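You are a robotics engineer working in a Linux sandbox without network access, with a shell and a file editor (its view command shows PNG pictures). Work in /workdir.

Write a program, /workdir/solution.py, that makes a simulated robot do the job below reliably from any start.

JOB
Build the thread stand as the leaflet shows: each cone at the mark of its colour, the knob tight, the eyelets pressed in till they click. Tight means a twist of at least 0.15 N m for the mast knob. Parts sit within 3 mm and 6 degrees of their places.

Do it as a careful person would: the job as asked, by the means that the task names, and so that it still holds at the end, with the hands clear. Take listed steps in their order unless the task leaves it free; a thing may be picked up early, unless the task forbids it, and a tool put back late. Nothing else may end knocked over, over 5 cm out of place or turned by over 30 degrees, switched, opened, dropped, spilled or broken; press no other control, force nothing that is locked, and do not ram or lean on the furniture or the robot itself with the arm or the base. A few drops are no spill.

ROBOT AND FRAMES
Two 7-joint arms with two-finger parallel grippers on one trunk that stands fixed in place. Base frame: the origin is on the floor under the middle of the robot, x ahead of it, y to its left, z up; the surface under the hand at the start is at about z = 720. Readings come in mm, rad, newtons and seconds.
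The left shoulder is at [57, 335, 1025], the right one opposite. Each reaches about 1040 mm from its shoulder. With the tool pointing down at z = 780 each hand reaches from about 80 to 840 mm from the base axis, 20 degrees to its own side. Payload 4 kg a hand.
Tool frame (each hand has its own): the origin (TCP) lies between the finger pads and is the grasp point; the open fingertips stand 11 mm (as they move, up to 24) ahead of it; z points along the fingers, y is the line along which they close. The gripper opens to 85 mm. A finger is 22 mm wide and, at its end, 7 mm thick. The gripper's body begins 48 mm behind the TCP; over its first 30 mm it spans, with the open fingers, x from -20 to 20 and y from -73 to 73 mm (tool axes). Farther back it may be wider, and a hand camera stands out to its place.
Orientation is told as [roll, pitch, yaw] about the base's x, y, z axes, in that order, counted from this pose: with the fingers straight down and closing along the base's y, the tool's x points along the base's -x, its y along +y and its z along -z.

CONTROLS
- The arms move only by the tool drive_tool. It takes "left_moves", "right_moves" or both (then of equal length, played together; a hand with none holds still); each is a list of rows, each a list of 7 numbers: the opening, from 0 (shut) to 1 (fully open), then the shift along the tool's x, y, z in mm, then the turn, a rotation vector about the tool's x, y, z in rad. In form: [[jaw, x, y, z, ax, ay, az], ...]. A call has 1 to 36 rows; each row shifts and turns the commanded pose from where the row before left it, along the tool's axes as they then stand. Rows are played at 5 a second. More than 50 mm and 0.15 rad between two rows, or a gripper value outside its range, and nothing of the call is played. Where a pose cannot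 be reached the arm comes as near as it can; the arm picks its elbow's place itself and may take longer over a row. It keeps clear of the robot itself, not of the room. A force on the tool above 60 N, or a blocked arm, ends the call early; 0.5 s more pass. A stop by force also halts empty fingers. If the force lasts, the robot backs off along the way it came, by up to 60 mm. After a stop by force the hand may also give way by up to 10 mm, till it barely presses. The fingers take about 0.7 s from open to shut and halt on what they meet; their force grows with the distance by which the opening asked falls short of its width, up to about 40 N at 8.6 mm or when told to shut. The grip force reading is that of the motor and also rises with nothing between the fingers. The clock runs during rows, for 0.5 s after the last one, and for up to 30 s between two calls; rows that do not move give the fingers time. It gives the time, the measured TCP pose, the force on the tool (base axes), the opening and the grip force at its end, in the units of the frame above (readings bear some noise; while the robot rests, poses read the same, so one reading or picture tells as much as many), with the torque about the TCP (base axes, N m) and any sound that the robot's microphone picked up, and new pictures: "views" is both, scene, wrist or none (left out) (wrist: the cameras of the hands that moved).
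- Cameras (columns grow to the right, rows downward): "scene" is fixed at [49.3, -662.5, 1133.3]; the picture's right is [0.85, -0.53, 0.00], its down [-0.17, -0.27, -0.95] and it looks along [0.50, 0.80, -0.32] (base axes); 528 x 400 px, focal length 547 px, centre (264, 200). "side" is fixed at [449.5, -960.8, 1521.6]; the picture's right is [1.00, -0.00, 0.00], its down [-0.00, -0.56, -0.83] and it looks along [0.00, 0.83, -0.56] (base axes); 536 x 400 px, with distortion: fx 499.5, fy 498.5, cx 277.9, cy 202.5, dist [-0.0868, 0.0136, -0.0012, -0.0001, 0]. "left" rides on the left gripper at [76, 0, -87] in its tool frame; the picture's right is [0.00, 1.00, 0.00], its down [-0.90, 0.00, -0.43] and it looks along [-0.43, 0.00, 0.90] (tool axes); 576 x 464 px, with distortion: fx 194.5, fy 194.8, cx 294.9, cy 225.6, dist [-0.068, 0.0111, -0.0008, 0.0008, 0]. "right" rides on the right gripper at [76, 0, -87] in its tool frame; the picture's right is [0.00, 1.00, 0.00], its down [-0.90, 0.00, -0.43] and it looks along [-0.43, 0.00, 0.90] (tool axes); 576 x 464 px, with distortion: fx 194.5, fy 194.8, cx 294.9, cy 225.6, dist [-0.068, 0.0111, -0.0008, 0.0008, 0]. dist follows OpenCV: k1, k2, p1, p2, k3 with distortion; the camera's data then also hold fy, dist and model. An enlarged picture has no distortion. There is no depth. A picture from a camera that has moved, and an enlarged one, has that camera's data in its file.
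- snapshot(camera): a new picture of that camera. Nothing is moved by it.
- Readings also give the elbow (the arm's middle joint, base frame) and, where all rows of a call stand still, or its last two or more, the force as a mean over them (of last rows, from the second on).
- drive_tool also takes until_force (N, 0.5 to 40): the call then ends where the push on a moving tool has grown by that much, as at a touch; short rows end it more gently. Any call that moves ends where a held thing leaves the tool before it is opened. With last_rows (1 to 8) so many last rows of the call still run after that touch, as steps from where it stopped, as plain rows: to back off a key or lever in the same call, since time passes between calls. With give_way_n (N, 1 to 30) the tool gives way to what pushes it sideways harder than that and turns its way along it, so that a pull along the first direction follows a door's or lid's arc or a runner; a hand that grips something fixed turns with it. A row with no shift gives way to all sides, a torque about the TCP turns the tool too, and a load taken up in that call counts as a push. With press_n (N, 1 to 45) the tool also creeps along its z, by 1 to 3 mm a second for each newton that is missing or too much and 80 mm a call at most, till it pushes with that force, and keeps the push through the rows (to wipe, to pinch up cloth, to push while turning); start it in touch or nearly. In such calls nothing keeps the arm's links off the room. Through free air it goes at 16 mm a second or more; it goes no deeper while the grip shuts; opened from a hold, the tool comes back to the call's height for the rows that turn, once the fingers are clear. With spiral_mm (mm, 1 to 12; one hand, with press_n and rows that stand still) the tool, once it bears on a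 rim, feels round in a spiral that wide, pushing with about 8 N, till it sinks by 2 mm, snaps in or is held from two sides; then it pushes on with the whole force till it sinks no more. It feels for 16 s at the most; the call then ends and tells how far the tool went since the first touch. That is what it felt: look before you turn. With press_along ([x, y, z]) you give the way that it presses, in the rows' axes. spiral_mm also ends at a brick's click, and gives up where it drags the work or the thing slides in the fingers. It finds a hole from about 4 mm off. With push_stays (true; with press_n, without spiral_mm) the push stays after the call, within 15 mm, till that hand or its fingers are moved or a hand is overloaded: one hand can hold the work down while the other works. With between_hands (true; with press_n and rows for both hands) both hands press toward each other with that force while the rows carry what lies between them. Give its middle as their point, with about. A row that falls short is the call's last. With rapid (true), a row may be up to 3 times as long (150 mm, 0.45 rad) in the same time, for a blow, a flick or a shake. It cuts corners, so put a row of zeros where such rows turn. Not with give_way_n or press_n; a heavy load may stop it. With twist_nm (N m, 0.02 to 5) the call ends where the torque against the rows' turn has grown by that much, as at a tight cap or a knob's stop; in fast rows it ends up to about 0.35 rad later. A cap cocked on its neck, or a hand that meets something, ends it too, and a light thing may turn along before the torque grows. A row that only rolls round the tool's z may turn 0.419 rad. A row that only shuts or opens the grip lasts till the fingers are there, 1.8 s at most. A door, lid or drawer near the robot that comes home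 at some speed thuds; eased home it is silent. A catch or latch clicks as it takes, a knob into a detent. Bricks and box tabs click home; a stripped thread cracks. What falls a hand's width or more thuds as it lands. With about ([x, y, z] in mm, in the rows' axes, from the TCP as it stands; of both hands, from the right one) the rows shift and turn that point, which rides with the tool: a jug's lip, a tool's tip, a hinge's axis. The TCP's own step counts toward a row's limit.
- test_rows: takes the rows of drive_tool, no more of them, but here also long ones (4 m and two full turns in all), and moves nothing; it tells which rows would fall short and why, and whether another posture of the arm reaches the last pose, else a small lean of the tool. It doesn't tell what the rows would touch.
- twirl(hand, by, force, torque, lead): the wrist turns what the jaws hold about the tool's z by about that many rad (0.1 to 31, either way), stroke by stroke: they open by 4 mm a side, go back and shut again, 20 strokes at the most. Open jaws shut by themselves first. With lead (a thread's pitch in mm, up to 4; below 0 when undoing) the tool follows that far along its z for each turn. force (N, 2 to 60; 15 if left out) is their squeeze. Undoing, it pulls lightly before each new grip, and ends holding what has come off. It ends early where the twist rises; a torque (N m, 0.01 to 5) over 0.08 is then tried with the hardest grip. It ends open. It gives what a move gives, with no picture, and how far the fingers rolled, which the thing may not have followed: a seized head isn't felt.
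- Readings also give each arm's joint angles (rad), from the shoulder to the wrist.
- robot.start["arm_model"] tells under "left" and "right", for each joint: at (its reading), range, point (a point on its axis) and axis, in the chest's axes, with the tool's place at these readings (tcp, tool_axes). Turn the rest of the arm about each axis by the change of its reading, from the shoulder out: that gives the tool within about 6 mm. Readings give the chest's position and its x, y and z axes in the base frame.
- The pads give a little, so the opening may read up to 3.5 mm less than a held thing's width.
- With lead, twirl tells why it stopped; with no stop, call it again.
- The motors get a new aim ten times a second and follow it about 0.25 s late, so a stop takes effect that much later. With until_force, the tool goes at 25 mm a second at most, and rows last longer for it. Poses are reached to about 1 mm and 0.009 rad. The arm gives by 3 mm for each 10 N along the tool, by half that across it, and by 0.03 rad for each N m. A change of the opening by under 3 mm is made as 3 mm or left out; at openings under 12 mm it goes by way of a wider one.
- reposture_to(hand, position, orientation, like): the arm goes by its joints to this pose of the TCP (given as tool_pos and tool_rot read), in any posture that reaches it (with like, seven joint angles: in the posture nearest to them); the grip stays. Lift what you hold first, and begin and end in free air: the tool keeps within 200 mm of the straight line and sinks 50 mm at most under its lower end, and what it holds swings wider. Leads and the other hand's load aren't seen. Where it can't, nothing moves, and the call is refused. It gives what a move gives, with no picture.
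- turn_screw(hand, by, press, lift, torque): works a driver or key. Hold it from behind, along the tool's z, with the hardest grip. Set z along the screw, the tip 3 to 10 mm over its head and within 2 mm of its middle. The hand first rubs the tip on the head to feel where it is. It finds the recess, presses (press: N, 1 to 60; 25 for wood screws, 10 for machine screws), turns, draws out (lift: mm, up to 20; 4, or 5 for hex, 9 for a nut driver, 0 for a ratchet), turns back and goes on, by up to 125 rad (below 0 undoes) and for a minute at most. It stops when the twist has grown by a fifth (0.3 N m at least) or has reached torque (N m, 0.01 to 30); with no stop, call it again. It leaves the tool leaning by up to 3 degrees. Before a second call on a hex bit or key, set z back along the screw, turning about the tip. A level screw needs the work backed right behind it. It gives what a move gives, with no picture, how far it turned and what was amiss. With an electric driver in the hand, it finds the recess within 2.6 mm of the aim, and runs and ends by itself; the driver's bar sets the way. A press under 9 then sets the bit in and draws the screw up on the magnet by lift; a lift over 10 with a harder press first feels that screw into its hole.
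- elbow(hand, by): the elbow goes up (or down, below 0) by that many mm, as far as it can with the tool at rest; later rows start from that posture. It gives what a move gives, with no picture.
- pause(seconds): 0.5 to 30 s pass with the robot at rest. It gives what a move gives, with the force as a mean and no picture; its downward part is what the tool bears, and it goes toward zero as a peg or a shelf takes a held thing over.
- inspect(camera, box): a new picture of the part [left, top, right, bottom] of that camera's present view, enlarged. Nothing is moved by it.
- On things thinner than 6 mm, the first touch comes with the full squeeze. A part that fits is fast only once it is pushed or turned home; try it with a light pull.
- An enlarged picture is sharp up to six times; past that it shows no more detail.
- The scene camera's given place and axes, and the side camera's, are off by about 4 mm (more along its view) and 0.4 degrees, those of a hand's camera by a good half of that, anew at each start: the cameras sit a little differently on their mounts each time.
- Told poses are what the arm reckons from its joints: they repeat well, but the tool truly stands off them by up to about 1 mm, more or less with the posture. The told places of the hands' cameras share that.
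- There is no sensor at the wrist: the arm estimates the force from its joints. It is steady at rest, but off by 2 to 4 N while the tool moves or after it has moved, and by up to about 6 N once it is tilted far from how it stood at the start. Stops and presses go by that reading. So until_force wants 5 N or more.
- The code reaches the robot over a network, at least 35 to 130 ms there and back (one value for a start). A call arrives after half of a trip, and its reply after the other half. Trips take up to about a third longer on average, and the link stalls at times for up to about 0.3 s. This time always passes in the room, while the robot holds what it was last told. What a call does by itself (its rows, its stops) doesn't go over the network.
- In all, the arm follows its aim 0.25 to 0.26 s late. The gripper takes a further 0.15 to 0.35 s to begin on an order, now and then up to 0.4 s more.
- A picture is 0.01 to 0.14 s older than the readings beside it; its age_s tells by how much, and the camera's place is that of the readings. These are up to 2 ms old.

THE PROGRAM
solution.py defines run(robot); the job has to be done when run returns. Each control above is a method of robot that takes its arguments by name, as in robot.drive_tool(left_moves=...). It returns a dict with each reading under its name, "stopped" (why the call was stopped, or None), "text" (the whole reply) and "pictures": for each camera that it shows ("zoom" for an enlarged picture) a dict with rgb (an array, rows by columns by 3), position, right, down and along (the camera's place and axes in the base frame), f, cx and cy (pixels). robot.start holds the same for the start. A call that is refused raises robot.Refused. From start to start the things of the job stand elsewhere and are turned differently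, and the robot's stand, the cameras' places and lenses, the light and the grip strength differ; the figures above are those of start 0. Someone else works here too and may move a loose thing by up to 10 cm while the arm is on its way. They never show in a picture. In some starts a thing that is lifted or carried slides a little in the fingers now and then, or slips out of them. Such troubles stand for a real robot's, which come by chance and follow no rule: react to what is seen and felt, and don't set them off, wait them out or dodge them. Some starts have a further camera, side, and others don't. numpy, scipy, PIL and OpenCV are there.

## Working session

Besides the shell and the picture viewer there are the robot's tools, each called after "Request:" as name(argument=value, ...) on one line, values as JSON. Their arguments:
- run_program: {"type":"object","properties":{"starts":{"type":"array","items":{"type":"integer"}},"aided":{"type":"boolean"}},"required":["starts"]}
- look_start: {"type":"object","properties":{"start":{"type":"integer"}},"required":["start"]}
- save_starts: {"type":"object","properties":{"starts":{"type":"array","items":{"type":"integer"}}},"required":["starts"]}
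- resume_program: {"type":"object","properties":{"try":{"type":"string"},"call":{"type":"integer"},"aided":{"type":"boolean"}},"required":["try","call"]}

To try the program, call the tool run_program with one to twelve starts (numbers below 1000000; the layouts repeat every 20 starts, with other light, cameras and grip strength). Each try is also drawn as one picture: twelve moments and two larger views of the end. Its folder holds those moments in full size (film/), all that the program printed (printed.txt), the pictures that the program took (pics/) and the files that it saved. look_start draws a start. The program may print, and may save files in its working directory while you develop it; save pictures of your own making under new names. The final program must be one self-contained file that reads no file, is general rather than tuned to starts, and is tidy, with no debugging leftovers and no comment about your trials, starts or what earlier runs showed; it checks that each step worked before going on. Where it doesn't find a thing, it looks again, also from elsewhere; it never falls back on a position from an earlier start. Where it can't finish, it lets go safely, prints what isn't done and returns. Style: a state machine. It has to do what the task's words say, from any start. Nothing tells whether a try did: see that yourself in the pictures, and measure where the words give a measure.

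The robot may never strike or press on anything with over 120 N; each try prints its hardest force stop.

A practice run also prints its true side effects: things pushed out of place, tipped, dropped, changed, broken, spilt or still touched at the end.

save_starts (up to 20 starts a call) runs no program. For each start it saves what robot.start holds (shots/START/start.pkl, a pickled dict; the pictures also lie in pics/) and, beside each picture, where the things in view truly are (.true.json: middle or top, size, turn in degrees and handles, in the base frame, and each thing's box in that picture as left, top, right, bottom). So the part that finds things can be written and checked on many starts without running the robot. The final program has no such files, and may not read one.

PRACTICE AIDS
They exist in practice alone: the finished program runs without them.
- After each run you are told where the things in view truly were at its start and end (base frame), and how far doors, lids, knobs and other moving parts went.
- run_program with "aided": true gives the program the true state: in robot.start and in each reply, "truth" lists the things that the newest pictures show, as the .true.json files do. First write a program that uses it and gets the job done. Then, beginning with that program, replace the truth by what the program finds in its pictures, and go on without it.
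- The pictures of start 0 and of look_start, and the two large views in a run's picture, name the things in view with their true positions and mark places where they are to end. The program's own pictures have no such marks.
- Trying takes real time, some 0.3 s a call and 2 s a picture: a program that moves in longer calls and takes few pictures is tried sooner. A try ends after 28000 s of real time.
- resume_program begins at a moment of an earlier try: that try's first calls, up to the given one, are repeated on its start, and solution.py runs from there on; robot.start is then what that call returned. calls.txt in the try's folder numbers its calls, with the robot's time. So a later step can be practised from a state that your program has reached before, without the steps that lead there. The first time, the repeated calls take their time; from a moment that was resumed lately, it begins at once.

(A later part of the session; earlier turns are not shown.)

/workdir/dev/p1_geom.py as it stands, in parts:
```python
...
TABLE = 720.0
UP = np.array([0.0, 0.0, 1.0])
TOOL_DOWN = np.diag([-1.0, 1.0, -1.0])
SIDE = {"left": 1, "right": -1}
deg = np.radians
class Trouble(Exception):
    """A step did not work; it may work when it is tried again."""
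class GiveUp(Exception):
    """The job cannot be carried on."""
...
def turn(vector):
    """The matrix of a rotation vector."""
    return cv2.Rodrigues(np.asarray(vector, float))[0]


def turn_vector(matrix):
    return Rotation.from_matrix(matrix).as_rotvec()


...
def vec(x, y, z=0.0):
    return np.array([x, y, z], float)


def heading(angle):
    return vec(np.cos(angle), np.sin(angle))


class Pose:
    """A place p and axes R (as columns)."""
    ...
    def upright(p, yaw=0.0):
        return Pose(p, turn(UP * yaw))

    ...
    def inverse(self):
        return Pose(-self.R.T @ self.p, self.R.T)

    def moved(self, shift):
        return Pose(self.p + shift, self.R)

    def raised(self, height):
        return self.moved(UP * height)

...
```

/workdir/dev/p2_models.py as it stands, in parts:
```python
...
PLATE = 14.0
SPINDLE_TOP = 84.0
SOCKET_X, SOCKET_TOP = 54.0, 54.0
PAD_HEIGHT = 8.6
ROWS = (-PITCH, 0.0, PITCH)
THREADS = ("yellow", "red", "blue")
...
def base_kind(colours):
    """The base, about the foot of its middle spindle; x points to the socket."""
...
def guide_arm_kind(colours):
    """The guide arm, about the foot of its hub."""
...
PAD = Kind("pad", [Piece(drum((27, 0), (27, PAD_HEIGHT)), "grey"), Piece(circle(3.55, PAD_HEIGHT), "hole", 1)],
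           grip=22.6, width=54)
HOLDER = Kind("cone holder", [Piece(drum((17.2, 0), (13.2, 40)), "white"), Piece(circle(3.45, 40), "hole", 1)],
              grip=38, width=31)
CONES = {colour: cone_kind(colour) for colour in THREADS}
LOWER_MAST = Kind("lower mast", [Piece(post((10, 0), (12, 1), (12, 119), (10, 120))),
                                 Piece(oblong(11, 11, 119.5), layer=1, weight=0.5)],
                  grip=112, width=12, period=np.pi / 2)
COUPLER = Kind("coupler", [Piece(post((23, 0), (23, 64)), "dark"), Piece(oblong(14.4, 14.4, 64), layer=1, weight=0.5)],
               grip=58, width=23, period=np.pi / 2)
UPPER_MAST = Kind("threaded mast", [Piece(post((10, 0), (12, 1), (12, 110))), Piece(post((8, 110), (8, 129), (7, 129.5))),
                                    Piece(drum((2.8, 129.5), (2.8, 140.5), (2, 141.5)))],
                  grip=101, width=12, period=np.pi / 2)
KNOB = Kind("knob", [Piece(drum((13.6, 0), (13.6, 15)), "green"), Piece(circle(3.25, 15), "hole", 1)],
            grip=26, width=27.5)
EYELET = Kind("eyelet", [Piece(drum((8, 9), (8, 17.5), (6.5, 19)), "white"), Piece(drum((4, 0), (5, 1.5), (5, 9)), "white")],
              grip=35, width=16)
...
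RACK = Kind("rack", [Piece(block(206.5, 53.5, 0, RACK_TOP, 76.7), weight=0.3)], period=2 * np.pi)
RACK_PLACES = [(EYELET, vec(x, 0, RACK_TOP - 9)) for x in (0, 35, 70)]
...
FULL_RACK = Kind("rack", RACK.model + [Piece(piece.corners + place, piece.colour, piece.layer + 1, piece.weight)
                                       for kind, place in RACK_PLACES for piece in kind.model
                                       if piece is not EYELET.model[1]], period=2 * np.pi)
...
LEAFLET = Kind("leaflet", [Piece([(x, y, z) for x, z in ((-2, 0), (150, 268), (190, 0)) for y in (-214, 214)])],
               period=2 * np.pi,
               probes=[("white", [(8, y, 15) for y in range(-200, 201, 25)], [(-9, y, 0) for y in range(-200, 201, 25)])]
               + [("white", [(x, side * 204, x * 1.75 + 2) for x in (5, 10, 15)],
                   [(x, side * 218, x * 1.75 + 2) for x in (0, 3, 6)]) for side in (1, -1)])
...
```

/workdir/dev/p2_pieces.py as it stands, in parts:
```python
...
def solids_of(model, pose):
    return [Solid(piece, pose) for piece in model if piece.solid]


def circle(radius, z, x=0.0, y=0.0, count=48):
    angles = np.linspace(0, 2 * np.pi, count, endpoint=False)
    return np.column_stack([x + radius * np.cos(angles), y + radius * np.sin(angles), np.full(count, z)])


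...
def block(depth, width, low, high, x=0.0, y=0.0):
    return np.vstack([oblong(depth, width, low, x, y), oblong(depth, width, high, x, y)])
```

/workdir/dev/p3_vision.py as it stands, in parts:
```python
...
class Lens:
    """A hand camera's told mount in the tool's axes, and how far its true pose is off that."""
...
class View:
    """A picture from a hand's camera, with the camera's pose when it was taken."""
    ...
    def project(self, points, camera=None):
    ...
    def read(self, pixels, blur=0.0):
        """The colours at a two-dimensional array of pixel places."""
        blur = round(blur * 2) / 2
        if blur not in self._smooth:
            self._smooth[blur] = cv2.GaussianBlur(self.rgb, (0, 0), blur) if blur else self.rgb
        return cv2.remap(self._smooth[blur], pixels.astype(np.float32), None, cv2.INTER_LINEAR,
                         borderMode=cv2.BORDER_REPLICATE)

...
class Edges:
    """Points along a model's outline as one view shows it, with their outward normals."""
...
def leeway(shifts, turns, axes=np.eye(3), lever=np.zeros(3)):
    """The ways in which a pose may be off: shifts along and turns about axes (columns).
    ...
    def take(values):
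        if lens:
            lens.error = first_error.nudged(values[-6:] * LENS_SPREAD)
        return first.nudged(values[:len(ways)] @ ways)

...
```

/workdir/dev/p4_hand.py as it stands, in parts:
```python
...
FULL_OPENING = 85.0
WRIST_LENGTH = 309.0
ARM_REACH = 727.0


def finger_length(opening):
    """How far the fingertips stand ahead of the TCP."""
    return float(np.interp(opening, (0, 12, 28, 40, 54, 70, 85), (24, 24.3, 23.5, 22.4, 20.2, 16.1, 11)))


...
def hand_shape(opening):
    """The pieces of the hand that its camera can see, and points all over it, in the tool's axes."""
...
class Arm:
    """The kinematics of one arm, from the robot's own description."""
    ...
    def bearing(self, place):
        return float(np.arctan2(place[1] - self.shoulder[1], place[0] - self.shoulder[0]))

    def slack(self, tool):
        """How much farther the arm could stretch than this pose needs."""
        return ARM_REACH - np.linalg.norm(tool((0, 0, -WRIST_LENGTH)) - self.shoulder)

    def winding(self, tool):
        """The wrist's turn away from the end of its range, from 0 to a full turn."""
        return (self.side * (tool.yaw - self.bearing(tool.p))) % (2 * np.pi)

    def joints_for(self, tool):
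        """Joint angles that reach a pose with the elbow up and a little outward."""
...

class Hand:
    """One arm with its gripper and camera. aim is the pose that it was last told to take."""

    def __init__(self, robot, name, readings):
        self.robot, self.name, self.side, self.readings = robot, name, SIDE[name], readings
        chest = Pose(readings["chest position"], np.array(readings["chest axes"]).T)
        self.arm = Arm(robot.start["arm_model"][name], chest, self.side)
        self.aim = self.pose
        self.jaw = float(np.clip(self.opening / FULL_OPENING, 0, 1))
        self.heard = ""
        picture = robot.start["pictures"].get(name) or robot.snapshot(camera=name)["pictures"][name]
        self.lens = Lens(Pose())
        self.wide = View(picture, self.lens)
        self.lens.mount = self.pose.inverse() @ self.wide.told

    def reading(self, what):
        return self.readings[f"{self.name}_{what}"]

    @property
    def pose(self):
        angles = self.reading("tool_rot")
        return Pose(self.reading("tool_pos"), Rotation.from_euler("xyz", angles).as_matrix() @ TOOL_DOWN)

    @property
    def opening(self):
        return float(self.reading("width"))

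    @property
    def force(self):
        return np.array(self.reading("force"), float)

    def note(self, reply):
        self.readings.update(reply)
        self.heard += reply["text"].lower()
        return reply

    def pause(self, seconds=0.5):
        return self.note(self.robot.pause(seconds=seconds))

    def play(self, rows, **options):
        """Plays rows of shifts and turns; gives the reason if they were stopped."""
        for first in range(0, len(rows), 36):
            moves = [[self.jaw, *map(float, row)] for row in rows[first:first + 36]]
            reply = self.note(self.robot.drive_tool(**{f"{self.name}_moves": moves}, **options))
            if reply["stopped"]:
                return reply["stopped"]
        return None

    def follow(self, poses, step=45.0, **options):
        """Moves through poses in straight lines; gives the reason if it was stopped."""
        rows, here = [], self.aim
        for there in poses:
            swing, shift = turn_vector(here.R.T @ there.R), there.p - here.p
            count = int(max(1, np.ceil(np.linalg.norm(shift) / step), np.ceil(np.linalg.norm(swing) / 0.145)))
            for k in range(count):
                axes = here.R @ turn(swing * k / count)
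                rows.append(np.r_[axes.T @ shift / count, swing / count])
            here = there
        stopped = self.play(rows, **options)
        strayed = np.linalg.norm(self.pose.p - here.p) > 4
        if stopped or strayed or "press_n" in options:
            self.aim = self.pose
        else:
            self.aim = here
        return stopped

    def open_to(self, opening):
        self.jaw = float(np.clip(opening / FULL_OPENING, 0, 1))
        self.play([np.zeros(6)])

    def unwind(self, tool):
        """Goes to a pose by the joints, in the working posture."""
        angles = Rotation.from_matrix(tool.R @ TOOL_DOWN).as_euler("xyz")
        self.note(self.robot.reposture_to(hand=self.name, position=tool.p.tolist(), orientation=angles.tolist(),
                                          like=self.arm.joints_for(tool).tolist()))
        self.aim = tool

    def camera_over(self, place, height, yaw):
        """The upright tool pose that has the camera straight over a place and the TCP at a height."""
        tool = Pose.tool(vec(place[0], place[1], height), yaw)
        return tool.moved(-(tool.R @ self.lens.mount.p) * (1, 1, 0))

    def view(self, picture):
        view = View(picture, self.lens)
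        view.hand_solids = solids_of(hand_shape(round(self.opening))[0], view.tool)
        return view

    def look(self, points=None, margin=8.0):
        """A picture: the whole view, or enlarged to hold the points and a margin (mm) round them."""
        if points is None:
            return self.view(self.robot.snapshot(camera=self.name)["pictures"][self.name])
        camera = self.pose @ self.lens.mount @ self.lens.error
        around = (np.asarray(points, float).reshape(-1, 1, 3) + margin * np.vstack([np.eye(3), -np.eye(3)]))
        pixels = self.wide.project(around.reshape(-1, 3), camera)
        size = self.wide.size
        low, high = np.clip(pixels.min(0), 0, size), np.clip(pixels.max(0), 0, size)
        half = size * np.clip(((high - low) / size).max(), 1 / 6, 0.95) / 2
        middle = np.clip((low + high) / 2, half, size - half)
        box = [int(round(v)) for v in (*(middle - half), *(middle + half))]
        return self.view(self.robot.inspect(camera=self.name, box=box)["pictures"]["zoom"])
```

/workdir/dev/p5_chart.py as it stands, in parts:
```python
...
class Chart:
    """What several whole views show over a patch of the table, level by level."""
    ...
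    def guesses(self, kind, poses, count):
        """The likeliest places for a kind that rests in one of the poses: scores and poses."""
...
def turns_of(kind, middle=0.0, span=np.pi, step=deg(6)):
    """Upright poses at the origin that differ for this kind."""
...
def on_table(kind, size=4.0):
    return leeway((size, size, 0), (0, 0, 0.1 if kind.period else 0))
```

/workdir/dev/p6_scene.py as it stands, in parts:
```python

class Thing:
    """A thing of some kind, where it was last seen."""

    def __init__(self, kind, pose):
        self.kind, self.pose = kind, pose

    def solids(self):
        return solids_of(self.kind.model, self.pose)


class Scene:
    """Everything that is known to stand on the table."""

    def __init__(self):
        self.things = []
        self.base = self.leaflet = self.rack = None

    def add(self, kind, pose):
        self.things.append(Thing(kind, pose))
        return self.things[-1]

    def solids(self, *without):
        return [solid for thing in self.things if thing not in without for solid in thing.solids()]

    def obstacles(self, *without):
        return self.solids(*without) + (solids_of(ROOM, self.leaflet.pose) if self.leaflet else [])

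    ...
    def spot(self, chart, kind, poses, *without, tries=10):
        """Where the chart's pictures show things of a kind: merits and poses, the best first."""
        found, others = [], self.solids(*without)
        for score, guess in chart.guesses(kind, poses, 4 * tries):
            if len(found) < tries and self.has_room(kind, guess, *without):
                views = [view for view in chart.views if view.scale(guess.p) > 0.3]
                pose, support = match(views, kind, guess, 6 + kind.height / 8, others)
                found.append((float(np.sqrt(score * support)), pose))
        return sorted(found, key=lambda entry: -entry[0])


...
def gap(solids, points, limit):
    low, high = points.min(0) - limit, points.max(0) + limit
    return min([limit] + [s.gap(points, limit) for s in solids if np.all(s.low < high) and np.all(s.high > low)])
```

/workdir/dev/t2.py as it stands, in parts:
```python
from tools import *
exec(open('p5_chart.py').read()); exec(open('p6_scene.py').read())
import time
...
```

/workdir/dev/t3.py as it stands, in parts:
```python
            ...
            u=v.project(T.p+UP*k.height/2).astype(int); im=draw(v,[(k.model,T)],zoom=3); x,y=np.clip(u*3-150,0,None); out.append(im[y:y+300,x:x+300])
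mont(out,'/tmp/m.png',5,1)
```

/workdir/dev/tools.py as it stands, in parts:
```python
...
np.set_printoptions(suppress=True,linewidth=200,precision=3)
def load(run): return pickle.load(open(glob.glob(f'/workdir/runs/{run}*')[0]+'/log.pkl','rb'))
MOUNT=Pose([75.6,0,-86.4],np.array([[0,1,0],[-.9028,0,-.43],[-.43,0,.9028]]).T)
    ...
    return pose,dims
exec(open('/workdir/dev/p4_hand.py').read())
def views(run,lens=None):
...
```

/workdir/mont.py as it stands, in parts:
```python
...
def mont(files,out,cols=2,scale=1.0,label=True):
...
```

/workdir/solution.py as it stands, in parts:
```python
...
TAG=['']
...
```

```bash
cd /workdir/dev; python3 - <<'E'
s=open('p6_scene.py').read()
s=s.replace("chart.guesses(kind, poses, 4 * tries)","chart.guesses(kind, poses, 200)")
a=s.index('class Thing'); b=s.index('class Scene')
s=s[:a]+'''class Thing:
    """A thing of some kind, where it was last seen. It moves with the thing that it sits on."""

    def __init__(self, kind, pose, host=None):
        self.kind, self.host = kind, host
        self.pose = pose

    @property
    def pose(self):
        return self.host.pose @ self.seat if self.host else self.seat

    @pose.setter
    def pose(self, pose):
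        self.seat = self.host.pose.inverse() @ pose if self.host else pose

    def put(self, pose, host=None):
        self.host = host
        self.pose = pose

    def solids(self):
        return solids_of(self.kind.model, self.pose)


'''+s[b:]
s=s.replace("    def add(self, kind, pose):\n        self.things.append(Thing(kind, pose))","    def add(self, kind, pose, host=None):\n        self.things.append(Thing(kind, pose, host))")
open('p6_scene.py','w').write(s)

s=open('p4_hand.py').read()
s=s.replace("ARM_REACH = 727.0\n","SHORTEST_ARM, LONGEST_ARM = 252.0, 728.0\n")
s=s.replace('''        """How much farther the arm could stretch than this pose needs."""
        return ARM_REACH - np.linalg.norm(tool((0, 0, -WRIST_LENGTH)) - self.shoulder)
''','''        """How much farther the arm could stretch, or fold, than this pose needs."""
        length = np.linalg.norm(tool((0, 0, -WRIST_LENGTH)) - self.shoulder)
        return min(LONGEST_ARM - length, length - SHORTEST_ARM)

    def headroom(self, tool):
        """How far the tool can rise from this pose."""
        wrist = tool((0, 0, -WRIST_LENGTH)) - self.shoulder
        return np.sqrt(max((LONGEST_ARM - 1) ** 2 - wrist[:2] @ wrist[:2], 0)) - wrist[2]
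''')
a=s.index('class Hand:')
s=s[:a]+'''class Hand:
    """One arm with its gripper and camera. aim is the pose that it was last told to take."""

    def __init__(self, robot, name, readings):
        self.robot, self.name, self.side, self.readings = robot, name, SIDE[name], readings
        chest = Pose(readings["chest position"], np.array(readings["chest axes"]).T)
        self.arm = Arm(robot.start["arm_model"][name], chest, self.side)
        self.rest = Pose.tool((330, self.side * 420, 1060), self.side * deg(90))
        self.aim, self.bias = self.pose, Pose()
        self.jaw = float(np.clip(self.opening / FULL_OPENING, 0, 1))
        self.heard, self.still = "", True
        self.lens = Lens(Pose())
        self.wide = View(robot.snapshot(camera=name)["pictures"][name], self.lens)
        self.lens.mount = self.pose.inverse() @ self.wide.told

    def reading(self, what):
        return self.readings[f"{self.name}_{what}"]

    @property
    def pose(self):
        angles = self.reading("tool_rot")
        return Pose(self.reading("tool_pos"), Rotation.from_euler("xyz", angles).as_matrix() @ TOOL_DOWN)

    @property
    def seen(self):
        """The tool's pose among the things as its camera last placed them."""
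        return self.pose @ self.bias

    @property
    def opening(self):
        return float(self.reading("width"))

    @property
    def force(self):
        return np.array(self.reading("force"), float)

    def note(self, reply):
        self.readings.update(reply)
        self.heard += reply["text"].lower()
        self.still = False
        return reply

    def pause(self, seconds=0.5):
        self.note(self.robot.pause(seconds=seconds))
        self.still = True

    def play(self, rows, **options):
        """Plays rows of shifts and turns; gives the reason if they were stopped."""
        for first in range(0, len(rows), 36):
            moves = [[self.jaw, *map(float, row)] for row in rows[first:first + 36]]
            reply = self.note(self.robot.drive_tool(**{f"{self.name}_moves": moves}, **options))
            if reply["stopped"]:
                return reply["stopped"]
        return None

    def follow(self, poses, step=45.0, **options):
        """Moves through poses in straight lines; gives the reason if it was stopped."""
        rows, here = [], self.aim
        for there in poses:
            swing, shift = turn_vector(here.R.T @ there.R), there.p - here.p
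            count = int(max(1, np.ceil(np.linalg.norm(shift) / step), np.ceil(np.linalg.norm(swing) / 0.145)))
            for k in range(count):
                axes = here.R @ turn(swing * k / count)
                rows.append(np.r_[axes.T @ shift / count, swing / count])
            here = there
        stopped = self.play(rows, **options)
        strayed = np.linalg.norm(self.pose.p - here.p) > 4
        self.aim = self.pose if stopped or strayed or "press_n" in options else here
        return stopped

    def shift(self, shift, step=45.0, **options):
        return self.follow([self.aim.moved(shift)], step, **options)

    def settle(self, tool):
        """Goes a short way to a pose, and makes up for what the arm falls short."""
        for _ in range(4):
            change = self.seen.inverse() @ tool
            if np.linalg.norm(change.p) < 0.2 and np.linalg.norm(turn_vector(change.R)) < 0.003:
                return
            if self.follow([self.aim @ change], 15.0):
                raise Trouble(f"the {self.name} hand was stopped")
            self.pause()

    def open_to(self, opening):
        self.jaw = float(np.clip(opening / FULL_OPENING, 0, 1))
        self.play([np.zeros(6)])

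    def unwind(self, tool):
        """Goes to a pose by the joints, in the working posture."""
        angles = Rotation.from_matrix(tool.R @ TOOL_DOWN).as_euler("xyz")
        self.note(self.robot.reposture_to(hand=self.name, position=tool.p.tolist(), orientation=angles.tolist(),
                                          like=self.arm.joints_for(tool).tolist()))
        self.aim = tool

    def camera_over(self, place, height, yaw):
        """The upright tool pose, as near as the arm reaches, that has the camera over a place."""
        tool = Pose.tool(vec(place[0], place[1], height), yaw)
        tool = tool.moved(-(tool.R @ self.lens.mount.p) * (1, 1, 0))
        return tool.moved(heading(self.arm.bearing(tool.p)) * 1.2 * min(self.arm.slack(tool) - 5, 0))

    def view(self, picture):
        view = View(picture, self.lens)
        view.hand_solids = solids_of(hand_shape(round(self.opening))[0], view.tool)
        self.bias = self.pose.inverse() @ view.tool
        return view

    def look(self, points=None, margin=8.0):
        """A picture: the whole view, or enlarged to hold the points and a margin (mm) round them."""
        if not self.still:
            self.pause()
        if points is None:
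            return self.view(self.robot.snapshot(camera=self.name)["pictures"][self.name])
        camera = self.pose @ self.lens.mount @ self.lens.error
        around = np.asarray(points, float).reshape(-1, 1, 3) + margin * np.vstack([np.eye(3), -np.eye(3)])
        pixels = self.wide.project(around.reshape(-1, 3), camera)
        size = self.wide.size
        low, high = np.clip(pixels.min(0), 0, size), np.clip(pixels.max(0), 0, size)
        half = size * np.clip(((high - low) / size).max(), 1 / 6, 0.95) / 2
        middle = np.clip((low + high) / 2, half, size - half)
        box = [int(round(v)) for v in (*(middle - half), *(middle + half))]
        return self.view(self.robot.inspect(camera=self.name, box=box)["pictures"]["zoom"])

'''
open('p4_hand.py','w').write(s)
E
cat > p7_plan.py <<'E'

# ---------------------------------------------------------------- grips and routes

CLEARANCE = 20.0
CRUISING_HEIGHT = 125.0
FINGER_ROOM = 13.0


def grasp(kind, yaw, lean):
    """The tool's pose in the axes of the part that it holds, leaning about the line of closing."""
    pivot = finger_length(kind.width) - 6
    tips = Pose.tool((0, 0, kind.grip - pivot + 11 * abs(np.sin(lean))), yaw)
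    return tips @ Pose(R=turn((0, lean, 0))) @ Pose((0, 0, -pivot))


def grasp_yaws(kind):
    step = {0: deg(15), np.pi / 2: np.pi / 2}.get(kind.period, np.pi)
    return np.arange(0, 2 * np.pi - 1e-6, step)


def strain(hand, tool, rise, opening, solids):
    """How awkward it is to bring the open hand down to a pose from a height; inf if it cannot be done."""
    slack = min(hand.arm.slack(tool), hand.arm.slack(tool.raised(rise)))
    wind = np.degrees(np.pi - abs(np.pi - hand.arm.winding(tool)))
    if slack < 0 or wind < 14:
        return np.inf
    points = tool(hand_shape(round(opening))[1])
    low, high = points.min(0) - 14, points.max(0) + 14
    gaps = np.array([14] + [s.gap(points, 14) for s in solids if np.all(s.low < high) and np.all(s.high > low)])
    if gaps.min() < -0.5:
        return np.inf
    across = max(0, -hand.side * tool.p[1] - 100)
    return max(0, 30 - slack) ** 2 / 30 + max(0, 40 - wind) ** 2 / 15 + ((14 - gaps) ** 2).sum() / 2 + across / 3


def route(hand, goal, solids, load=None):
    """Poses that lead from the hand's aim to a goal, up, across and down, clear of the solids."""
    arm, start = hand.arm, hand.aim
    points = hand_shape(round(hand.opening))[1]
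    if load is not None:
        points = np.vstack([points, load])
    need = min(gap(solids, pose(points), CLEARANCE) for pose in (start, goal)) - 1.5
    windings = [arm.winding(start), arm.winding(goal)]
    leans = [turn_vector(Pose.tool(p.p, p.yaw).R.T @ p.R) for p in (start, goal)]

    def pose_at(place, done):
        yaw = arm.bearing(place) + hand.side * (windings[0] + done * (windings[1] - windings[0]))
        pose = Pose.tool(place, yaw) @ Pose(R=turn(leans[0] + done * (leans[1] - leans[0])))
        return pose.raised(min(arm.headroom(pose), 0))

    def path(level, inward):
        a, b = vec(*start.p[:2], level), vec(*goal.p[:2], level)
        bends = [a, b] if inward is None else [vec(min(p[0], max(a[0], b[0]) - inward), *p[1:]) for p in (a, b)]
        stops = [(start.p, 0), (a, 0), (bends[0], 0), (bends[1], 1), (b, 1), (goal.p, 1)]
        poses = []
        for (p, before), (q, after) in zip(stops, stops[1:]):
            swing = (after - before) * (abs(windings[1] - windings[0]) + np.linalg.norm(leans[1] - leans[0]))
            count = int(np.ceil(max(np.linalg.norm(q - p) / 35, swing / 0.12)))
            poses += [pose_at(p + (q - p) * t, before + (after - before) * t) for t in np.arange(1, count + 1) / max(count, 1)]
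        return poses[:-1] + [goal]

    lowest = max(start.p[2], goal.p[2])
    if np.linalg.norm((goal.p - start.p)[:2]) > 120:
        lowest = max(lowest, TABLE + CRUISING_HEIGHT + start.p[2] - start(points)[:, 2].min())
    choices = itertools.product(range(0, 300, 30), (None, 100, 200, 300))
    for rise, inward in sorted(choices, key=lambda c: c[0] + 0.8 * (c[1] or 0)):
        poses = path(lowest + rise, inward)
        if all(arm.slack(p) > -1 and gap(solids, p(points), CLEARANCE) >= need for p in poses[:-1]):
            return poses
    raise Trouble(f"no clear way for the {hand.name} hand")

E
cat > p8_job.py <<'E'

# ---------------------------------------------------------------- the job

FOUND = 0.55


class Step:
    """One part of the leaflet: its kind, what it goes on, and where its foot ends in that thing's axes.

    entry is the height over the seat at which it first meets its host, and gap how much
    higher it is held to be lined up.
    """

    def __init__(self, kind, host, seat, entry, gap=15.0):
        self.kind, self.host, self.seat, self.entry, self.gap = kind, host, Pose(seat), entry, gap
        self.thing = None
        self.troubles = 0


def leaflet_steps(base, colours, guide_arm):
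    footing = Step(base.kind, None, (0, 0, 0), 0)
    footing.thing = base
    on_pad = PLATE + PAD_HEIGHT
    steps = [Step(PAD, footing, (0, y, PLATE), SPINDLE_TOP - PLATE) for y in ROWS]
    steps += [Step(HOLDER, footing, (0, y, on_pad), SPINDLE_TOP - on_pad) for y in ROWS]
    steps += [Step(CONES[colour], footing, (0, y, on_pad), SPINDLE_TOP - on_pad) for colour, y in zip(colours, ROWS)]
    lower = Step(LOWER_MAST, footing, (SOCKET_X, 0, 14), SOCKET_TOP - 14, 25)
    coupler = Step(COUPLER, lower, (0, 0, 90), 30, 35)
    upper = Step(UPPER_MAST, coupler, (0, 0, 34), 30)
    arm = Step(guide_arm, upper, (0, 0, 110), 31.5, 8)
    steps += [lower, coupler, upper, arm, Step(KNOB, arm, (0, 0, 20), 11.5, 8)]
    return steps + [Step(EYELET, arm, (-SOCKET_X, y, 1), 9) for y in ROWS]


class Job:
    """The state machine. Each state is a method that does its piece of work and gives the next state."""

    def __init__(self, robot):
        readings = dict(robot.start)
        self.robot = robot
        self.hands = [Hand(robot, name, readings) for name in SIDE]
        self.scene = Scene()
        self.colours, self.steps, self.step = THREADS, [], None
        self.hand = self.thing = self.hold = self.grasp = None

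    def run(self):
        state = self.wake
        while state:
            state = state()

    # -- getting to know the table

    def wake(self):
        for hand in self.hands:
            here = hand.pose.p
            hand.follow([Pose.tool((*here[:2], max(here[2], 1040)), 0), Pose.tool(hand.rest.p, 0)])
            hand.unwind(hand.rest)
        return self.find_base

    def find_base(self):
        views = []
        for hand, place in [(h, vec(x, h.side * y)) for x, y in ((450, 60), (560, 120), (380, -60)) for h in self.hands]:
            self.travel(hand, hand.camera_over(place, 1030, hand.side * deg(80)))
            views.append(hand.look())
            chart = Chart(views, (250, -350), (850, 350))
            for colours in itertools.permutations(THREADS):
                kind = base_kind(colours)
                for merit, pose in self.scene.spot(chart, kind, turns_of(kind, 0, deg(36)), tries=1):
                    if merit > FOUND:
                        self.colours, self.scene.base = colours, self.scene.add(kind, pose)
                        return self.survey
        raise GiveUp("the base was not found")

    def survey(self):
        scene, views = self.scene, []
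        middle = scene.base.pose.p
        for hand in self.hands:
            for x, y in ((-170, 260), (60, 260), (-170, 40)):
                self.travel(hand, hand.camera_over(middle + vec(x, hand.side * y), 960, hand.side * deg(90)))
                views.append(hand.look())
            self.calibrate(hand)
        chart = Chart(views, middle - (330, 480, 0), middle + (330, 480, 0))
        scene.leaflet = scene.add(LEAFLET, chart.guesses(LEAFLET, turns_of(LEAFLET, 0, deg(9), deg(1.5)), 1)[0][1])
        scene.rack = scene.add(RACK, scene.spot(chart, FULL_RACK, turns_of(RACK), tries=4)[0][1])
        for kind, place in RACK_PLACES:
            scene.add(kind, scene.rack.pose @ Pose(place), scene.rack)
        guide_arm = guide_arm_kind(self.colours)
        for kind, count in [(guide_arm, 1), *((cone, 1) for cone in CONES.values()), (PAD, 3), (HOLDER, 3), (KNOB, 1), (COUPLER, 1)]:
            for merit, pose in scene.spot(chart, kind, turns_of(kind), tries=count + 3)[:count]:
                if merit > FOUND:
                    scene.add(kind, pose)
        self.steps = leaflet_steps(scene.base, self.colours, guide_arm)
        return self.choose

    def calibrate(self, hand):
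        base, views, mounts = self.scene.base, [], []
        for yaw, height in ((110, 980), (200, 880), (110, 850), (20, 880)):
            place = base.pose((-35, 0, height - TABLE))
            self.travel(hand, Pose.tool(place, hand.side * deg(yaw)))
            views.append(hand.look(base.pose(block(118, 200, PLATE, SPINDLE_TOP, 10))))
            mounts.append((hand.pose.inverse() @ views[-1].told).p)
        hand.lens.mount.p = (mounts[1] + mounts[3]) / 2
        base.pose, support = fit(views, base.kind.model, base.pose, on_table(base.kind), 8.0, lens=hand.lens)

    # -- one part

    def choose(self):
        self.step = next((step for step in self.steps if step.thing is None), None)
        if self.step is None:
            return self.finish
        step = self.step
        used = [s.thing for s in self.steps]
        loose = [t for t in self.scene.things if t.kind is step.kind and t not in used]
        plans = [(*self.plan(thing), thing) for thing in loose]
        cost, self.hand, self.grasp, self.seat_yaw, self.thing = min(plans, key=lambda plan: plan[0])
        if cost == np.inf:
            raise GiveUp("out of reach")
        return self.approach

    def seat(self):
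        return self.step.host.thing.pose @ self.step.seat

    def plan(self, thing):
        kind, step = thing.kind, self.step
        solids, opening = self.scene.obstacles(thing), kind.width + FINGER_ROOM
        rise = self.look_rise(kind)
        best = (np.inf, None, None, None)
        for lean in deg([0, -8, 8, -16, 16]):
            for hand in self.hands:
                toll = np.degrees(abs(lean)) * 4
                if toll > best[0] or (lean and kind is KNOB):
                    continue
                yaws = grasp_yaws(kind)
                picks = np.array([strain(hand, thing.pose @ grasp(kind, yaw, lean), rise, opening, solids) for yaw in yaws])
                if picks.min() == np.inf:
                    continue
                puts = np.array([strain(hand, self.seat() @ grasp(kind, yaw, lean), step.entry + step.gap, opening, solids)
                                 + 8 * (1 - np.cos(yaw)) for yaw in yaws])
                turning = np.abs(np.subtract.outer([hand.arm.winding(thing.pose @ grasp(kind, y, 0)) for y in yaws],
                                                   [hand.arm.winding(self.seat() @ grasp(kind, y, 0)) for y in yaws]))
                costs = toll + picks[:, None] + puts + turning
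                if kind.period > np.pi:
                    costs[~np.eye(len(yaws), dtype=bool)] = np.inf
                i, j = np.unravel_index(costs.argmin(), costs.shape)
                if costs[i, j] < best[0]:
                    best = (costs[i, j], hand, grasp(kind, yaws[i], lean), yaws[j] - yaws[i])
        return best

    @staticmethod
    def look_rise(kind):
        """How far over its grip the open hand stands to have its fingers clear of a part."""
        return kind.height - kind.grip + finger_length(kind.width) + 22

    def approach(self):
        hand, thing, kind = self.hand, self.thing, self.thing.kind
        rise = self.look_rise(kind)
        hand.open_to(kind.width + FINGER_ROOM)
        self.travel(hand, (thing.pose @ self.grasp).raised(rise))
        view = hand.look(thing.pose(kind.corners), 10)
        pose, support = fit([view], kind.model, thing.pose, on_table(kind), 5.0, self.scene.solids(thing))
        if support < 0.3:
            raise GiveUp("not there")
        thing.pose = pose
        hand.settle((pose @ self.grasp).raised(rise))
        return self.grip

    def grip(self):
        hand, thing, kind = self.hand, self.thing, self.thing.kind
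        rise = self.look_rise(kind)
        if hand.shift(-UP * (rise - 3), 5.0, until_force=7):
            raise GiveUp("touched")
        hand.pause()
        hand.settle(thing.pose @ self.grasp)
        hand.open_to(kind.width - 12)
        hand.pause()
        self.held_width = hand.opening
        self.hold = hand.seen.inverse() @ thing.pose
        thing.put(thing.pose)
        lift = 40.0
        hand.shift(UP * min(lift, hand.arm.headroom(hand.aim)), 8.0)
        return self.carry

    def hover(self, yaw_like):
        """The pose of the held part over its seat, turned as little as may be from a given one."""
        seat, period = self.seat(), self.step.kind.period
        yaw = (seat.inverse() @ yaw_like).yaw
        if period:
            yaw = period * round(yaw / period)
        return seat @ Pose.upright((0, 0, self.step.entry + self.step.gap), yaw)

    def carry(self):
        part = self.hover(self.seat() @ Pose.upright((0, 0, 0), self.seat_yaw))
        self.travel(self.hand, part @ self.hold.inverse())
        return self.line_up

    def line_up(self):
        hand, thing, kind, step = self.hand, self.thing, self.thing.kind, self.step
        host = step.host.thing
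        for _ in range(3):
            part = hand.seen @ self.hold
            view = hand.look(part(kind.corners), 6)
            tool = view.tool
            part = tool @ self.hold
            ways = leeway((1.5, 0.4, 2.0), (0.01, 0.04, 0.01), tool.R, part.p - tool((0, 0, 15)))
            part, support = fit([view], kind.model, part, ways, 4.0)
            self.hold = tool.inverse() @ part
            thing.pose = part
            self.sight(host)
            goal = self.hover(part)
            off = np.linalg.norm(goal.p - part.p) + 100 * np.linalg.norm(turn_vector(goal.R @ part.R.T))
            hand.settle(goal @ self.hold.inverse())
            if off < 4:
                break
        return self.insert

    def sight(self, host):
        hand = self.hand
        if host is self.scene.base:
            points, ways = block(118, 200, PLATE, SPINDLE_TOP, 10), on_table(host.kind, 2.0)
        else:
            top = host.kind.height
            points = host.kind.corners * (1, 1, 0) + UP * np.clip(host.kind.corners[:, 2:], top - 60, top)
            ways = leeway((1, 1, 0.4), (0.015, 0.015, 0.03), lever=host.pose.p - self.scene.base.pose((SOCKET_X, 0, 60)))
            ways = np.vstack([ways, leeway((0, 0, 0), (0.01, 0.01, 0))])
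        view = hand.look(host.pose(points), 8)
        host.pose, support = fit([view], host.kind.model, host.pose, ways, 4.0, self.scene.solids(host))
        return support

    def insert(self):
        hand, step = self.hand, self.step
        axis = self.seat().R[:, 2]
        above = self.hover(hand.seen @ self.hold).moved(-axis * (step.gap - 3))
        hand.shift(-axis * (step.gap - 3), 5.0, until_force=7)
        hand.pause()
        hand.settle(above @ self.hold.inverse())
        extra = 0 if step.kind is PAD else 25 if step.kind.period else 3
        if step.kind is KNOB:
            return self.screw
        stopped = hand.shift(-axis * (step.entry + 3 + extra - (1.5 if step.kind is PAD else 0)), 2.5, until_force=8)
        hand.pause()
        if step.kind is EYELET:
            return self.press
        return self.let_go

    def let_go(self):
        hand, thing, step = self.hand, self.thing, self.step
        thing.put(hand.seen @ self.hold, step.host.thing)
        hand.open_to(self.held_width + FINGER_ROOM)
        hand.shift(UP * min(self.look_rise(thing.kind), hand.arm.headroom(hand.aim)), 10.0)
        step.thing = thing
        view = hand.look(thing.pose(thing.kind.corners), 8)
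        thing.pose, support = fit([view], thing.kind.model, thing.pose, leeway((1, 1, 2), (0.01, 0.01, 0.02)), 4.0,
                                  self.scene.solids(thing))
        return self.choose

    def screw(self):
        return None

    def press(self):
        return None

    def finish(self):
        for hand in self.hands:
            self.travel(hand, hand.rest)

    # -- moving

    def travel(self, hand, goal):
        for other in self.hands:
            if other is not hand and np.linalg.norm(other.aim.p - other.rest.p) > 10:
                other.follow(route(other, other.rest, self.scene.obstacles()))
        carrying = hand is self.hand and self.thing is not None and hand.jaw * FULL_OPENING < self.thing.kind.width
        load = self.hold(self.thing.kind.skin) if carrying else None
        stopped = hand.follow(route(hand, goal, self.scene.obstacles(self.thing if carrying else None), load))
        if stopped:
            raise GiveUp(stopped)


def run(robot):
    Job(robot).run()
E
cat > dbg.py <<'E'


import pickle,traceback,time,re
np.set_printoptions(suppress=True,linewidth=200,precision=2)
LOG=[]; TAG=['']; TXT=[]; JOB=[None]; CALLS=[0]
def say(*a):
    j=JOB[0]; TXT.append(f"[{CALLS[0]} {j.hands[0].readings['time_s'] if j else 0:.0f}s] "+' '.join(str(x) for x in a))
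def ps(p): return f"{p.p} yaw {np.degrees(p.yaw):.1f} tilt {np.degrees(p.tilt):.1f}"
_view=Hand.view
def _v(self,picture):
    p=dict(picture); p['rgb']=cv2.imencode('.jpg',p['rgb'],[cv2.IMWRITE_JPEG_QUALITY,97,cv2.IMWRITE_JPEG_SAMPLING_FACTOR,cv2.IMWRITE_JPEG_SAMPLING_FACTOR_444])[1].tobytes()
    LOG.append(dict(tag=TAG[0],hand=self.name,pic=p,mount=(self.lens.mount.p,self.lens.mount.R),err=(self.lens.error.p,self.lens.error.R),width=self.opening,tool=(self.pose.p,self.pose.R),t=self.readings.get('time_s'),fits=[]))
    v=_view(self,picture); v.index=len(LOG)-1; return v
Hand.view=_v
_fit=fit
def fit(views,model,pose,ways,reach=3.0,solids=(),lens=None):
    p,s=_fit(views,model,pose,ways,reach,solids,lens)
    if len(views)<3 or lens:
        n=0
        for v in views:
            e=Edges(v,model,p,solids); n+=len(e.points)
            LOG[v.index]['fits'].append(dict(px=v.project(p(e.points)),start=(pose.p,pose.R),pose=(p.p,p.R),support=s,ways=ways,reach=reach))
        say(f"  fit v{[v.index for v in views]} sup {s:.2f} n {n} moved {p.p-pose.p} {np.degrees(turn_vector(p.R@pose.R.T)).round(1)}")
    return p,s
_note=Hand.note
def _n(self,reply):
    if reply['stopped']: say('  STOP',reply['stopped'][:90],'F',reply[self.name+'_force'],'at',reply[self.name+'_tool_pos'])
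    for m in re.findall(r'(?im)^.*(?:sound|click|thud|crack|fell short|falls short).*$',reply['text']): say('  HEARD',m[:200])
    return _note(self,reply)
Hand.note=_n
class Counted:
    def __init__(s,r): s.r=r; s.start=r.start; s.Refused=r.Refused
    def __getattr__(s,n):
        f=getattr(s.r,n)
        def g(**k): CALLS[0]+=1; return f(**k)
        return g
def _wrap(name):
    f=getattr(Job,name)
    def g(self,*a,**k):
        JOB[0]=self; TAG[0]=name+(':'+self.step.kind.name if self.step else '')
        extra=''
        if name in('carry','insert','let_go','screw','press') and self.hold is not None:
            h=self.hand; extra=f"w {h.opening:.1f} F {h.force} hold {self.hold.p}"
            if name in('let_go','screw','press'): extra+=' inseat '+ps(self.seat().inverse()@h.seen@self.hold)
        if name=='approach': extra=f"{self.hand.name} {ps(self.thing.pose@self.grasp)} seat_yaw {np.degrees(self.seat_yaw):.0f}"
        if name=='choose' and self.thing is not None: extra='local '+ps(self.thing.seat)
        say(TAG[0],extra)
        return f(self,*a,**k)
    g.__name__=name; setattr(Job,name,g)
for _k in STATES.split():
    if hasattr(Job,_k): _wrap(_k)
_run=run
def run(robot):
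    try: _run(Counted(robot))
    except BaseException as e:
        say(traceback.format_exc()); print('EXC',repr(e)[:200],TAG[0])
    finally:
        pickle.dump(LOG,open('log.pkl','wb')); open('log.txt','w').write('\n'.join(TXT)+'\n')
E
cat > build.sh <<'E'
#!/bin/bash
cd /workdir/dev
cat p1_geom.py p2_pieces.py p2_models.py p3_vision.py p4_hand.py p5_chart.py p6_scene.py p7_plan.py p8_job.py > /workdir/solution.py
if [ "$1" != final ]; then
  [ -n "$1" ] && cat $1 >> /workdir/solution.py
  echo "STATES='$(python3 -c "
import re;s=open('p8_job.py').read();print(' '.join(sorted(set(re.findall(r'(?:return|state =|else) self\.(\w+)\b(?![(.\[])',s)))))")'" >> /workdir/solution.py
  cat dbg.py >> /workdir/solution.py
fi
python3 -c "import ast;ast.parse(open('/workdir/solution.py').read())"; python3 -m pyflakes /workdir/solution.py 2>/dev/null | head
E
chmod +x build.sh; ./build.sh; grep -n "^STATES" ../solution.py
```

```text
1214:STATES='approach carry choose find_base finish grip insert let_go line_up press screw survey wake'
```

Request:
run_program(starts=[0])

```text
start 0: the program ran to its end; ended at 418 s after 346 calls; force stops 0; side effects: none; picture: runs/009_start0/film.png
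truly, at the start (base frame, mm): thread stand base middle [490.0, 108.0, 762.0], turned -95.0 degrees; rubber pad middle [341.0, 389.0, 724.0], turned 94.0 degrees; cone holder middle [356.0, -166.0, 740.0], turned -139.0 degrees; blue thread cone middle [445.0, 383.0, 774.0], turned -111.0 degrees; rubber pad middle [363.0, 288.0, 724.0], turned -96.0 degrees; cone holder middle [252.0, 234.0, 740.0], turned 179.0 degrees; red thread cone middle [535.0, 371.0, 774.0], turned -94.0 degrees; rubber pad middle [255.0, 331.0, 724.0], turned 74.0 degrees; cone holder middle [697.0, -138.0, 740.0], turned -81.0 degrees; yellow thread cone middle [485.0, 288.0, 774.0], turned -107.0 degrees; lower mast middle [476.0, -90.0, 787.0], turned -94.0 degrees; mast coupler middle [355.0, -22.0, 752.0], turned 27.0 degrees; threaded mast middle [522.0, -93.0, 798.0], turned -94.0 degrees; guide arm middle [344.0, 130.0, 730.0], turned 78.0 degrees; mast knob middle [434.0, -202.0, 727.0], turned 111.0 degrees; thread eyelet middle [365.0, -82.0, 752.0], turned -94.0 degrees
truly, at the end (base frame, mm): thread stand base middle [490.0, 108.0, 762.0], turned -95.0 degrees; rubber pad middle [478.0, 109.0, 738.0], turned 61.0 degrees; cone holder middle [472.0, 31.0, 763.0], turned -129.0 degrees; blue thread cone middle [445.0, 383.0, 774.0], turned -111.0 degrees; rubber pad middle [472.0, 31.0, 738.0], turned -133.0 degrees; cone holder middle [478.0, 109.0, 763.0], turned 69.0 degrees; red thread cone middle [535.0, 371.0, 774.0], turned -94.0 degrees; rubber pad middle [485.0, 186.0, 738.0], turned -20.0 degrees; cone holder middle [697.0, -138.0, 740.0], turned -81.0 degrees; yellow thread cone middle [485.0, 288.0, 774.0], turned -107.0 degrees; lower mast middle [476.0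, -90.0, 787.0], turned -94.0 degrees; mast coupler middle [355.0, -22.0, 752.0], turned 27.0 degrees; threaded mast middle [522.0, -93.0, 798.0], turned -94.0 degrees; guide arm middle [344.0, 130.0, 730.0], turned 78.0 degrees; mast knob middle [434.0, -202.0, 727.0], turned 111.0 degrees; thread eyelet middle [365.0, -82.0, 752.0], turned -94.0 degrees
EXC GiveUp('out of reach') choose:cone holder
```

```bash
cd /workdir; cat runs/009_start0/log.txt | cut -c1-190 | head -100
```

```text
[2 0s] wake 
[6 15s] find_base 
[9 19s]   fit v[0] sup 0.92 n 112 moved [-0.28  0.49  0.  ] [0.  0.  1.1]
[9 19s] survey 
[30 47s]   fit v[4, 5, 6, 7] sup 0.82 n 896 moved [-0.4   2.98  0.  ] [0. 0. 0.]
[52 79s]   fit v[11, 12, 13, 14] sup 0.88 n 957 moved [-0.04 -0.61  0.  ] [ 0.   0.  -0.2]
[52 79s] choose 
[52 79s] approach:pad left [363.34 289.29 742.6 ] yaw 60.0 tilt 0.0 seat_yaw -30
[57 96s]   fit v[15] sup 1.00 n 176 moved [ 0.17 -0.54  0.  ] [0. 0. 0.]
[65 103s] grip:pad 
[78 116s] carry:pad w 51.5 F [0.3 0.  0. ] hold [-0.14  0.01 23.  ]
[79 119s] line_up:pad 
[81 120s]   fit v[16] sup 0.89 n 154 moved [ 1.78  0.68 -2.81] [ 1.6 -3.6  0. ]
[82 120s]   fit v[17] sup 0.85 n 190 moved [-0.01  0.69  0.  ] [0.  0.  0.2]
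[91 128s]   fit v[18] sup 0.91 n 153 moved [ 0.22  0.09 -0.41] [ 0.3 -0.7  0. ]
[92 128s]   fit v[19] sup 0.85 n 161 moved [ 0.27 -0.07  0.  ] [0. 0. 0.]
[100 135s] insert:pad w 51.5 F [ 0.  -0.3  0.9] hold [-2.31 -0.15 26.2 ]
[112 152s] let_go:pad w 51.5 F [3.3 1.4 2.8] hold [-2.31 -0.15 26.2 ] inseat [ 1.11 -0.11  0.22] yaw -30.1 tilt 0.4
[116 155s]   fit v[20] sup 0.90 n 149 moved [-1.56 -0.25  0.44] [ 0.  -0.4 -0.1]
[116 155s] choose:pad local [ -0.43 -78.49  14.67] yaw -30.2 tilt 0.6
[116 155s] approach:pad left [341.6  390.04 742.6 ] yaw 60.0 tilt 0.0 seat_yaw -30
[120 162s]   fit v[21] sup 1.00 n 176 moved [-0.23 -0.27  0.  ] [0. 0. 0.]
[128 169s] grip:pad 
[141 183s] carry:pad w 51.5 F [-0.6  0.5  0.6] hold [-0.18 -0.3  22.74]
[142 186s] line_up:pad 
[144 187s]   fit v[22] sup 0.89 n 154 moved [ 1.59  0.96 -2.89] [ 1.7 -3.5  0.1]
[145 187s]   fit v[23] sup 0.84 n 181 moved [-0.54 -0.35  0.  ] [ 0.   0.  -0.1]
[154 194s]   fit v[24] sup 0.90 n 153 moved [ 0.21  0.09 -0.43] [ 0.3 -0.7 -0. ]
[155 194s]   fit v[25] sup 0.85 n 161 moved [0.13 0.25 0.  ] [0. 0. 0.]
[163 202s] insert:pad w 51.5 F [-0.6 -0.6  1.1] hold [-2.29 -0.11 26.04]
[174 211s]   STOP stopped in row 29 (left hand): the force on the tool changed by as much as was asked; the  F [2.2, 3.1, 2.1] at [479.6, 109.2, 760.6]
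[175 219s] let_go:pad w 51.5 F [2.1 3.1 1.9] hold [-2.29 -0.11 26.04] inseat [0.91 0.27 0.47] yaw -29.8 tilt 0.2
[179 222s]   fit v[26] sup 0.91 n 149 moved [-1.33 -0.12  0.1 ] [ 0.2 -0.4 -0.2]
[179 222s] choose:pad local [-0.41  0.03 14.57] yaw -30.0 tilt 0.4
[179 222s] approach:pad left [259.67 330.38 745.08] yaw 165.0 tilt 16.0 seat_yaw -90
[183 231s]   fit v[27] sup 1.00 n 175 moved [ 0.56 -0.    0.  ] [0. 0. 0.]
[191 238s] grip:pad 
[204 252s] carry:pad w 51.5 F [-0.6  0.3  0.7] hold [ 3.07 -0.42 25.78]
[205 257s] line_up:pad 
[207 258s]   fit v[28] sup 0.98 n 148 moved [ 0.85  3.15 -2.62] [ 2.8 -1.  -0. ]
[208 258s]   fit v[29] sup 0.82 n 150 moved [ 0.14 -0.01  0.  ] [ 0.   0.  -0.1]
[217 265s]   fit v[30] sup 0.97 n 151 moved [ 0.07  0.22 -0.22] [ 0.2 -0.1 -0. ]
[218 265s]   fit v[31] sup 0.87 n 141 moved [-0.01 -0.18  0.  ] [ 0.  0. -0.]
[226 273s] insert:pad w 51.5 F [ 0.  -0.5  0.3] hold [ 0.49 -0.13 29.45]
[237 282s]   STOP stopped in row 6 (left hand): the force on the tool changed by as much as was asked; the c F [0.7, 0.6, 1.0] at [484.3, 182.5, 828.5]
[238 285s] let_go:pad w 51.5 F [2.2 1.8 1.5] hold [ 0.49 -0.13 29.45] inseat [ 0.47  1.42 65.73] yaw -89.5 tilt 0.3
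[242 288s]   fit v[32] sup 0.04 n 177 moved [-0.14 -0.03  0.02] [ 0.1 -0.   0. ]
[242 288s] choose:pad local [ 0.34 79.37 79.76] yaw -89.4 tilt 0.4
[242 288s] approach:cone holder right [ 356.53 -166.21  758.  ] yaw -15.0 tilt 0.0 seat_yaw -345
[247 300s]   fit v[33] sup 0.99 n 177 moved [-0.31  0.47  0.  ] [0. 0. 0.]
[255 307s] grip:cone holder 
[268 322s] carry:cone holder w 30.8 F [ 0.6  0.6 -2.7] hold [ 0.75  0.09 37.67]
[269 325s] line_up:cone holder 
[271 326s]   fit v[34] sup 0.56 n 148 moved [ 0.16 -0.14 -0.33] [ 0.   0.2 -0. ]
[272 326s]   fit v[35] sup 0.81 n 220 moved [ 0.13 -0.47  0.  ] [ 0.   0.  -0.1]
[280 333s] insert:cone holder w 30.8 F [ 0.2  0.7 -1.3] hold [ 0.57 -0.03 38.  ]
[291 343s]   STOP stopped in row 27 (right hand): the force on the tool changed by as much as was asked; the F [-2.1, 0.9, 0.8] at [473.0, 30.9, 781.2]
[292 350s] let_go:cone holder w 30.8 F [-2.3  1.   0.8] hold [ 0.57 -0.03 38.  ] inseat [0.01 0.3  0.33] yaw 15.4 tilt 0.1
[296 354s]   fit v[36] sup 0.86 n 145 moved [-0.27 -0.2   0.31] [-0.1 -0.   0. ]
[296 354s] choose:cone holder local [ -0.25 -77.93  23.24] yaw 15.4 tilt 0.2
[296 354s] approach:cone holder left [254.31 233.7  759.36] yaw 150.0 tilt 8.0 seat_yaw -105
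[301 367s]   fit v[37] sup 1.00 n 178 moved [ 1.22 -0.35  0.  ] [0. 0. 0.]
[309 374s] grip:cone holder 
[322 389s] carry:cone holder w 30.8 F [1.5 0.  0.2] hold [ 2.95  0.07 39.12]
[323 393s] line_up:cone holder 
[325 394s]   fit v[38] sup 0.65 n 149 moved [ 0.09 -0.12 -0.45] [ 0.   0.2 -0. ]
[326 394s]   fit v[39] sup 0.82 n 173 moved [-0.09  0.55  0.  ] [0.  0.  0.2]
[330 398s] insert:cone holder w 30.8 F [0.9 0.1 1.7] hold [ 3.03 -0.08 39.56]
[341 407s]   STOP stopped in row 27 (left hand): the force on the tool changed by as much as was asked; the  F [-0.4, 0.4, 2.5] at [476.0, 106.7, 782.9]
[342 414s] let_go:cone holder w 30.8 F [-0.5  0.2  2.1] hold [ 3.03 -0.08 39.56] inseat [-0.7  -0.22  0.83] yaw -105.4 tilt 0.3
[346 418s]   fit v[40] sup 0.88 n 151 moved [-0.35 -0.21  0.2 ] [-0.1 -0.2 -0. ]
[346 418s] choose:cone holder local [-1.03 -0.46 23.63] yaw -105.5 tilt 0.4
[346 418s] Traceback (most recent call last):
  File "solution.py", line 1268, in run
    try: _run(Counted(robot))
         ~~~~^^^^^^^^^^^^^^^^
  File "solution.py", line 1213, in run
    Job(robot).run()
    ~~~~~~~~~~~~~~^^
  File "solution.py", line 982, in run
    state = state()
  File "solution.py", line 1262, in g
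    return f(self,*a,**k)
  File "solution.py", line 1050, in choose
    raise GiveUp("out of reach")
<run_path>.GiveUp: out of reach
```

```bash
cd /workdir/dev; cat > sv.py <<'E'
# usage: sv.py run cols scale idx...
import sys,pickle,glob,cv2,numpy as np
sys.path.insert(0,'/workdir'); from mont import mont
L=pickle.load(open(glob.glob(f'/workdir/runs/{sys.argv[1]}')[0]+'/log.pkl','rb')); out=[]
for a in sys.argv[4:]:
    e=L[int(a.rstrip('r'))]; im=np.ascontiguousarray(cv2.imdecode(np.frombuffer(e['pic']['rgb'],np.uint8),1)[:,:,::-1])
    if not a.endswith('r'):
      for f,c in zip(e['fits'][::-1],[(255,0,255),(0,255,0),(255,255,0)]):
        for u in f['px']: cv2.circle(im,tuple(np.round(u*16).astype(int)),12,c,-1,cv2.LINE_AA,4)
    cv2.putText(im,f"{a} {e['tag']} "+' '.join(f"{f['support']:.2f}" for f in e['fits'][-3:]),(3,16),0,.55,(0,255,0),1); out.append(im)
mont(out,'/tmp/m.png',int(sys.argv[2]),float(sys.argv[3]))
E
python3 sv.py 009_start0 3 1 16 17 20 28 34 35
```

```text
(no output)
```

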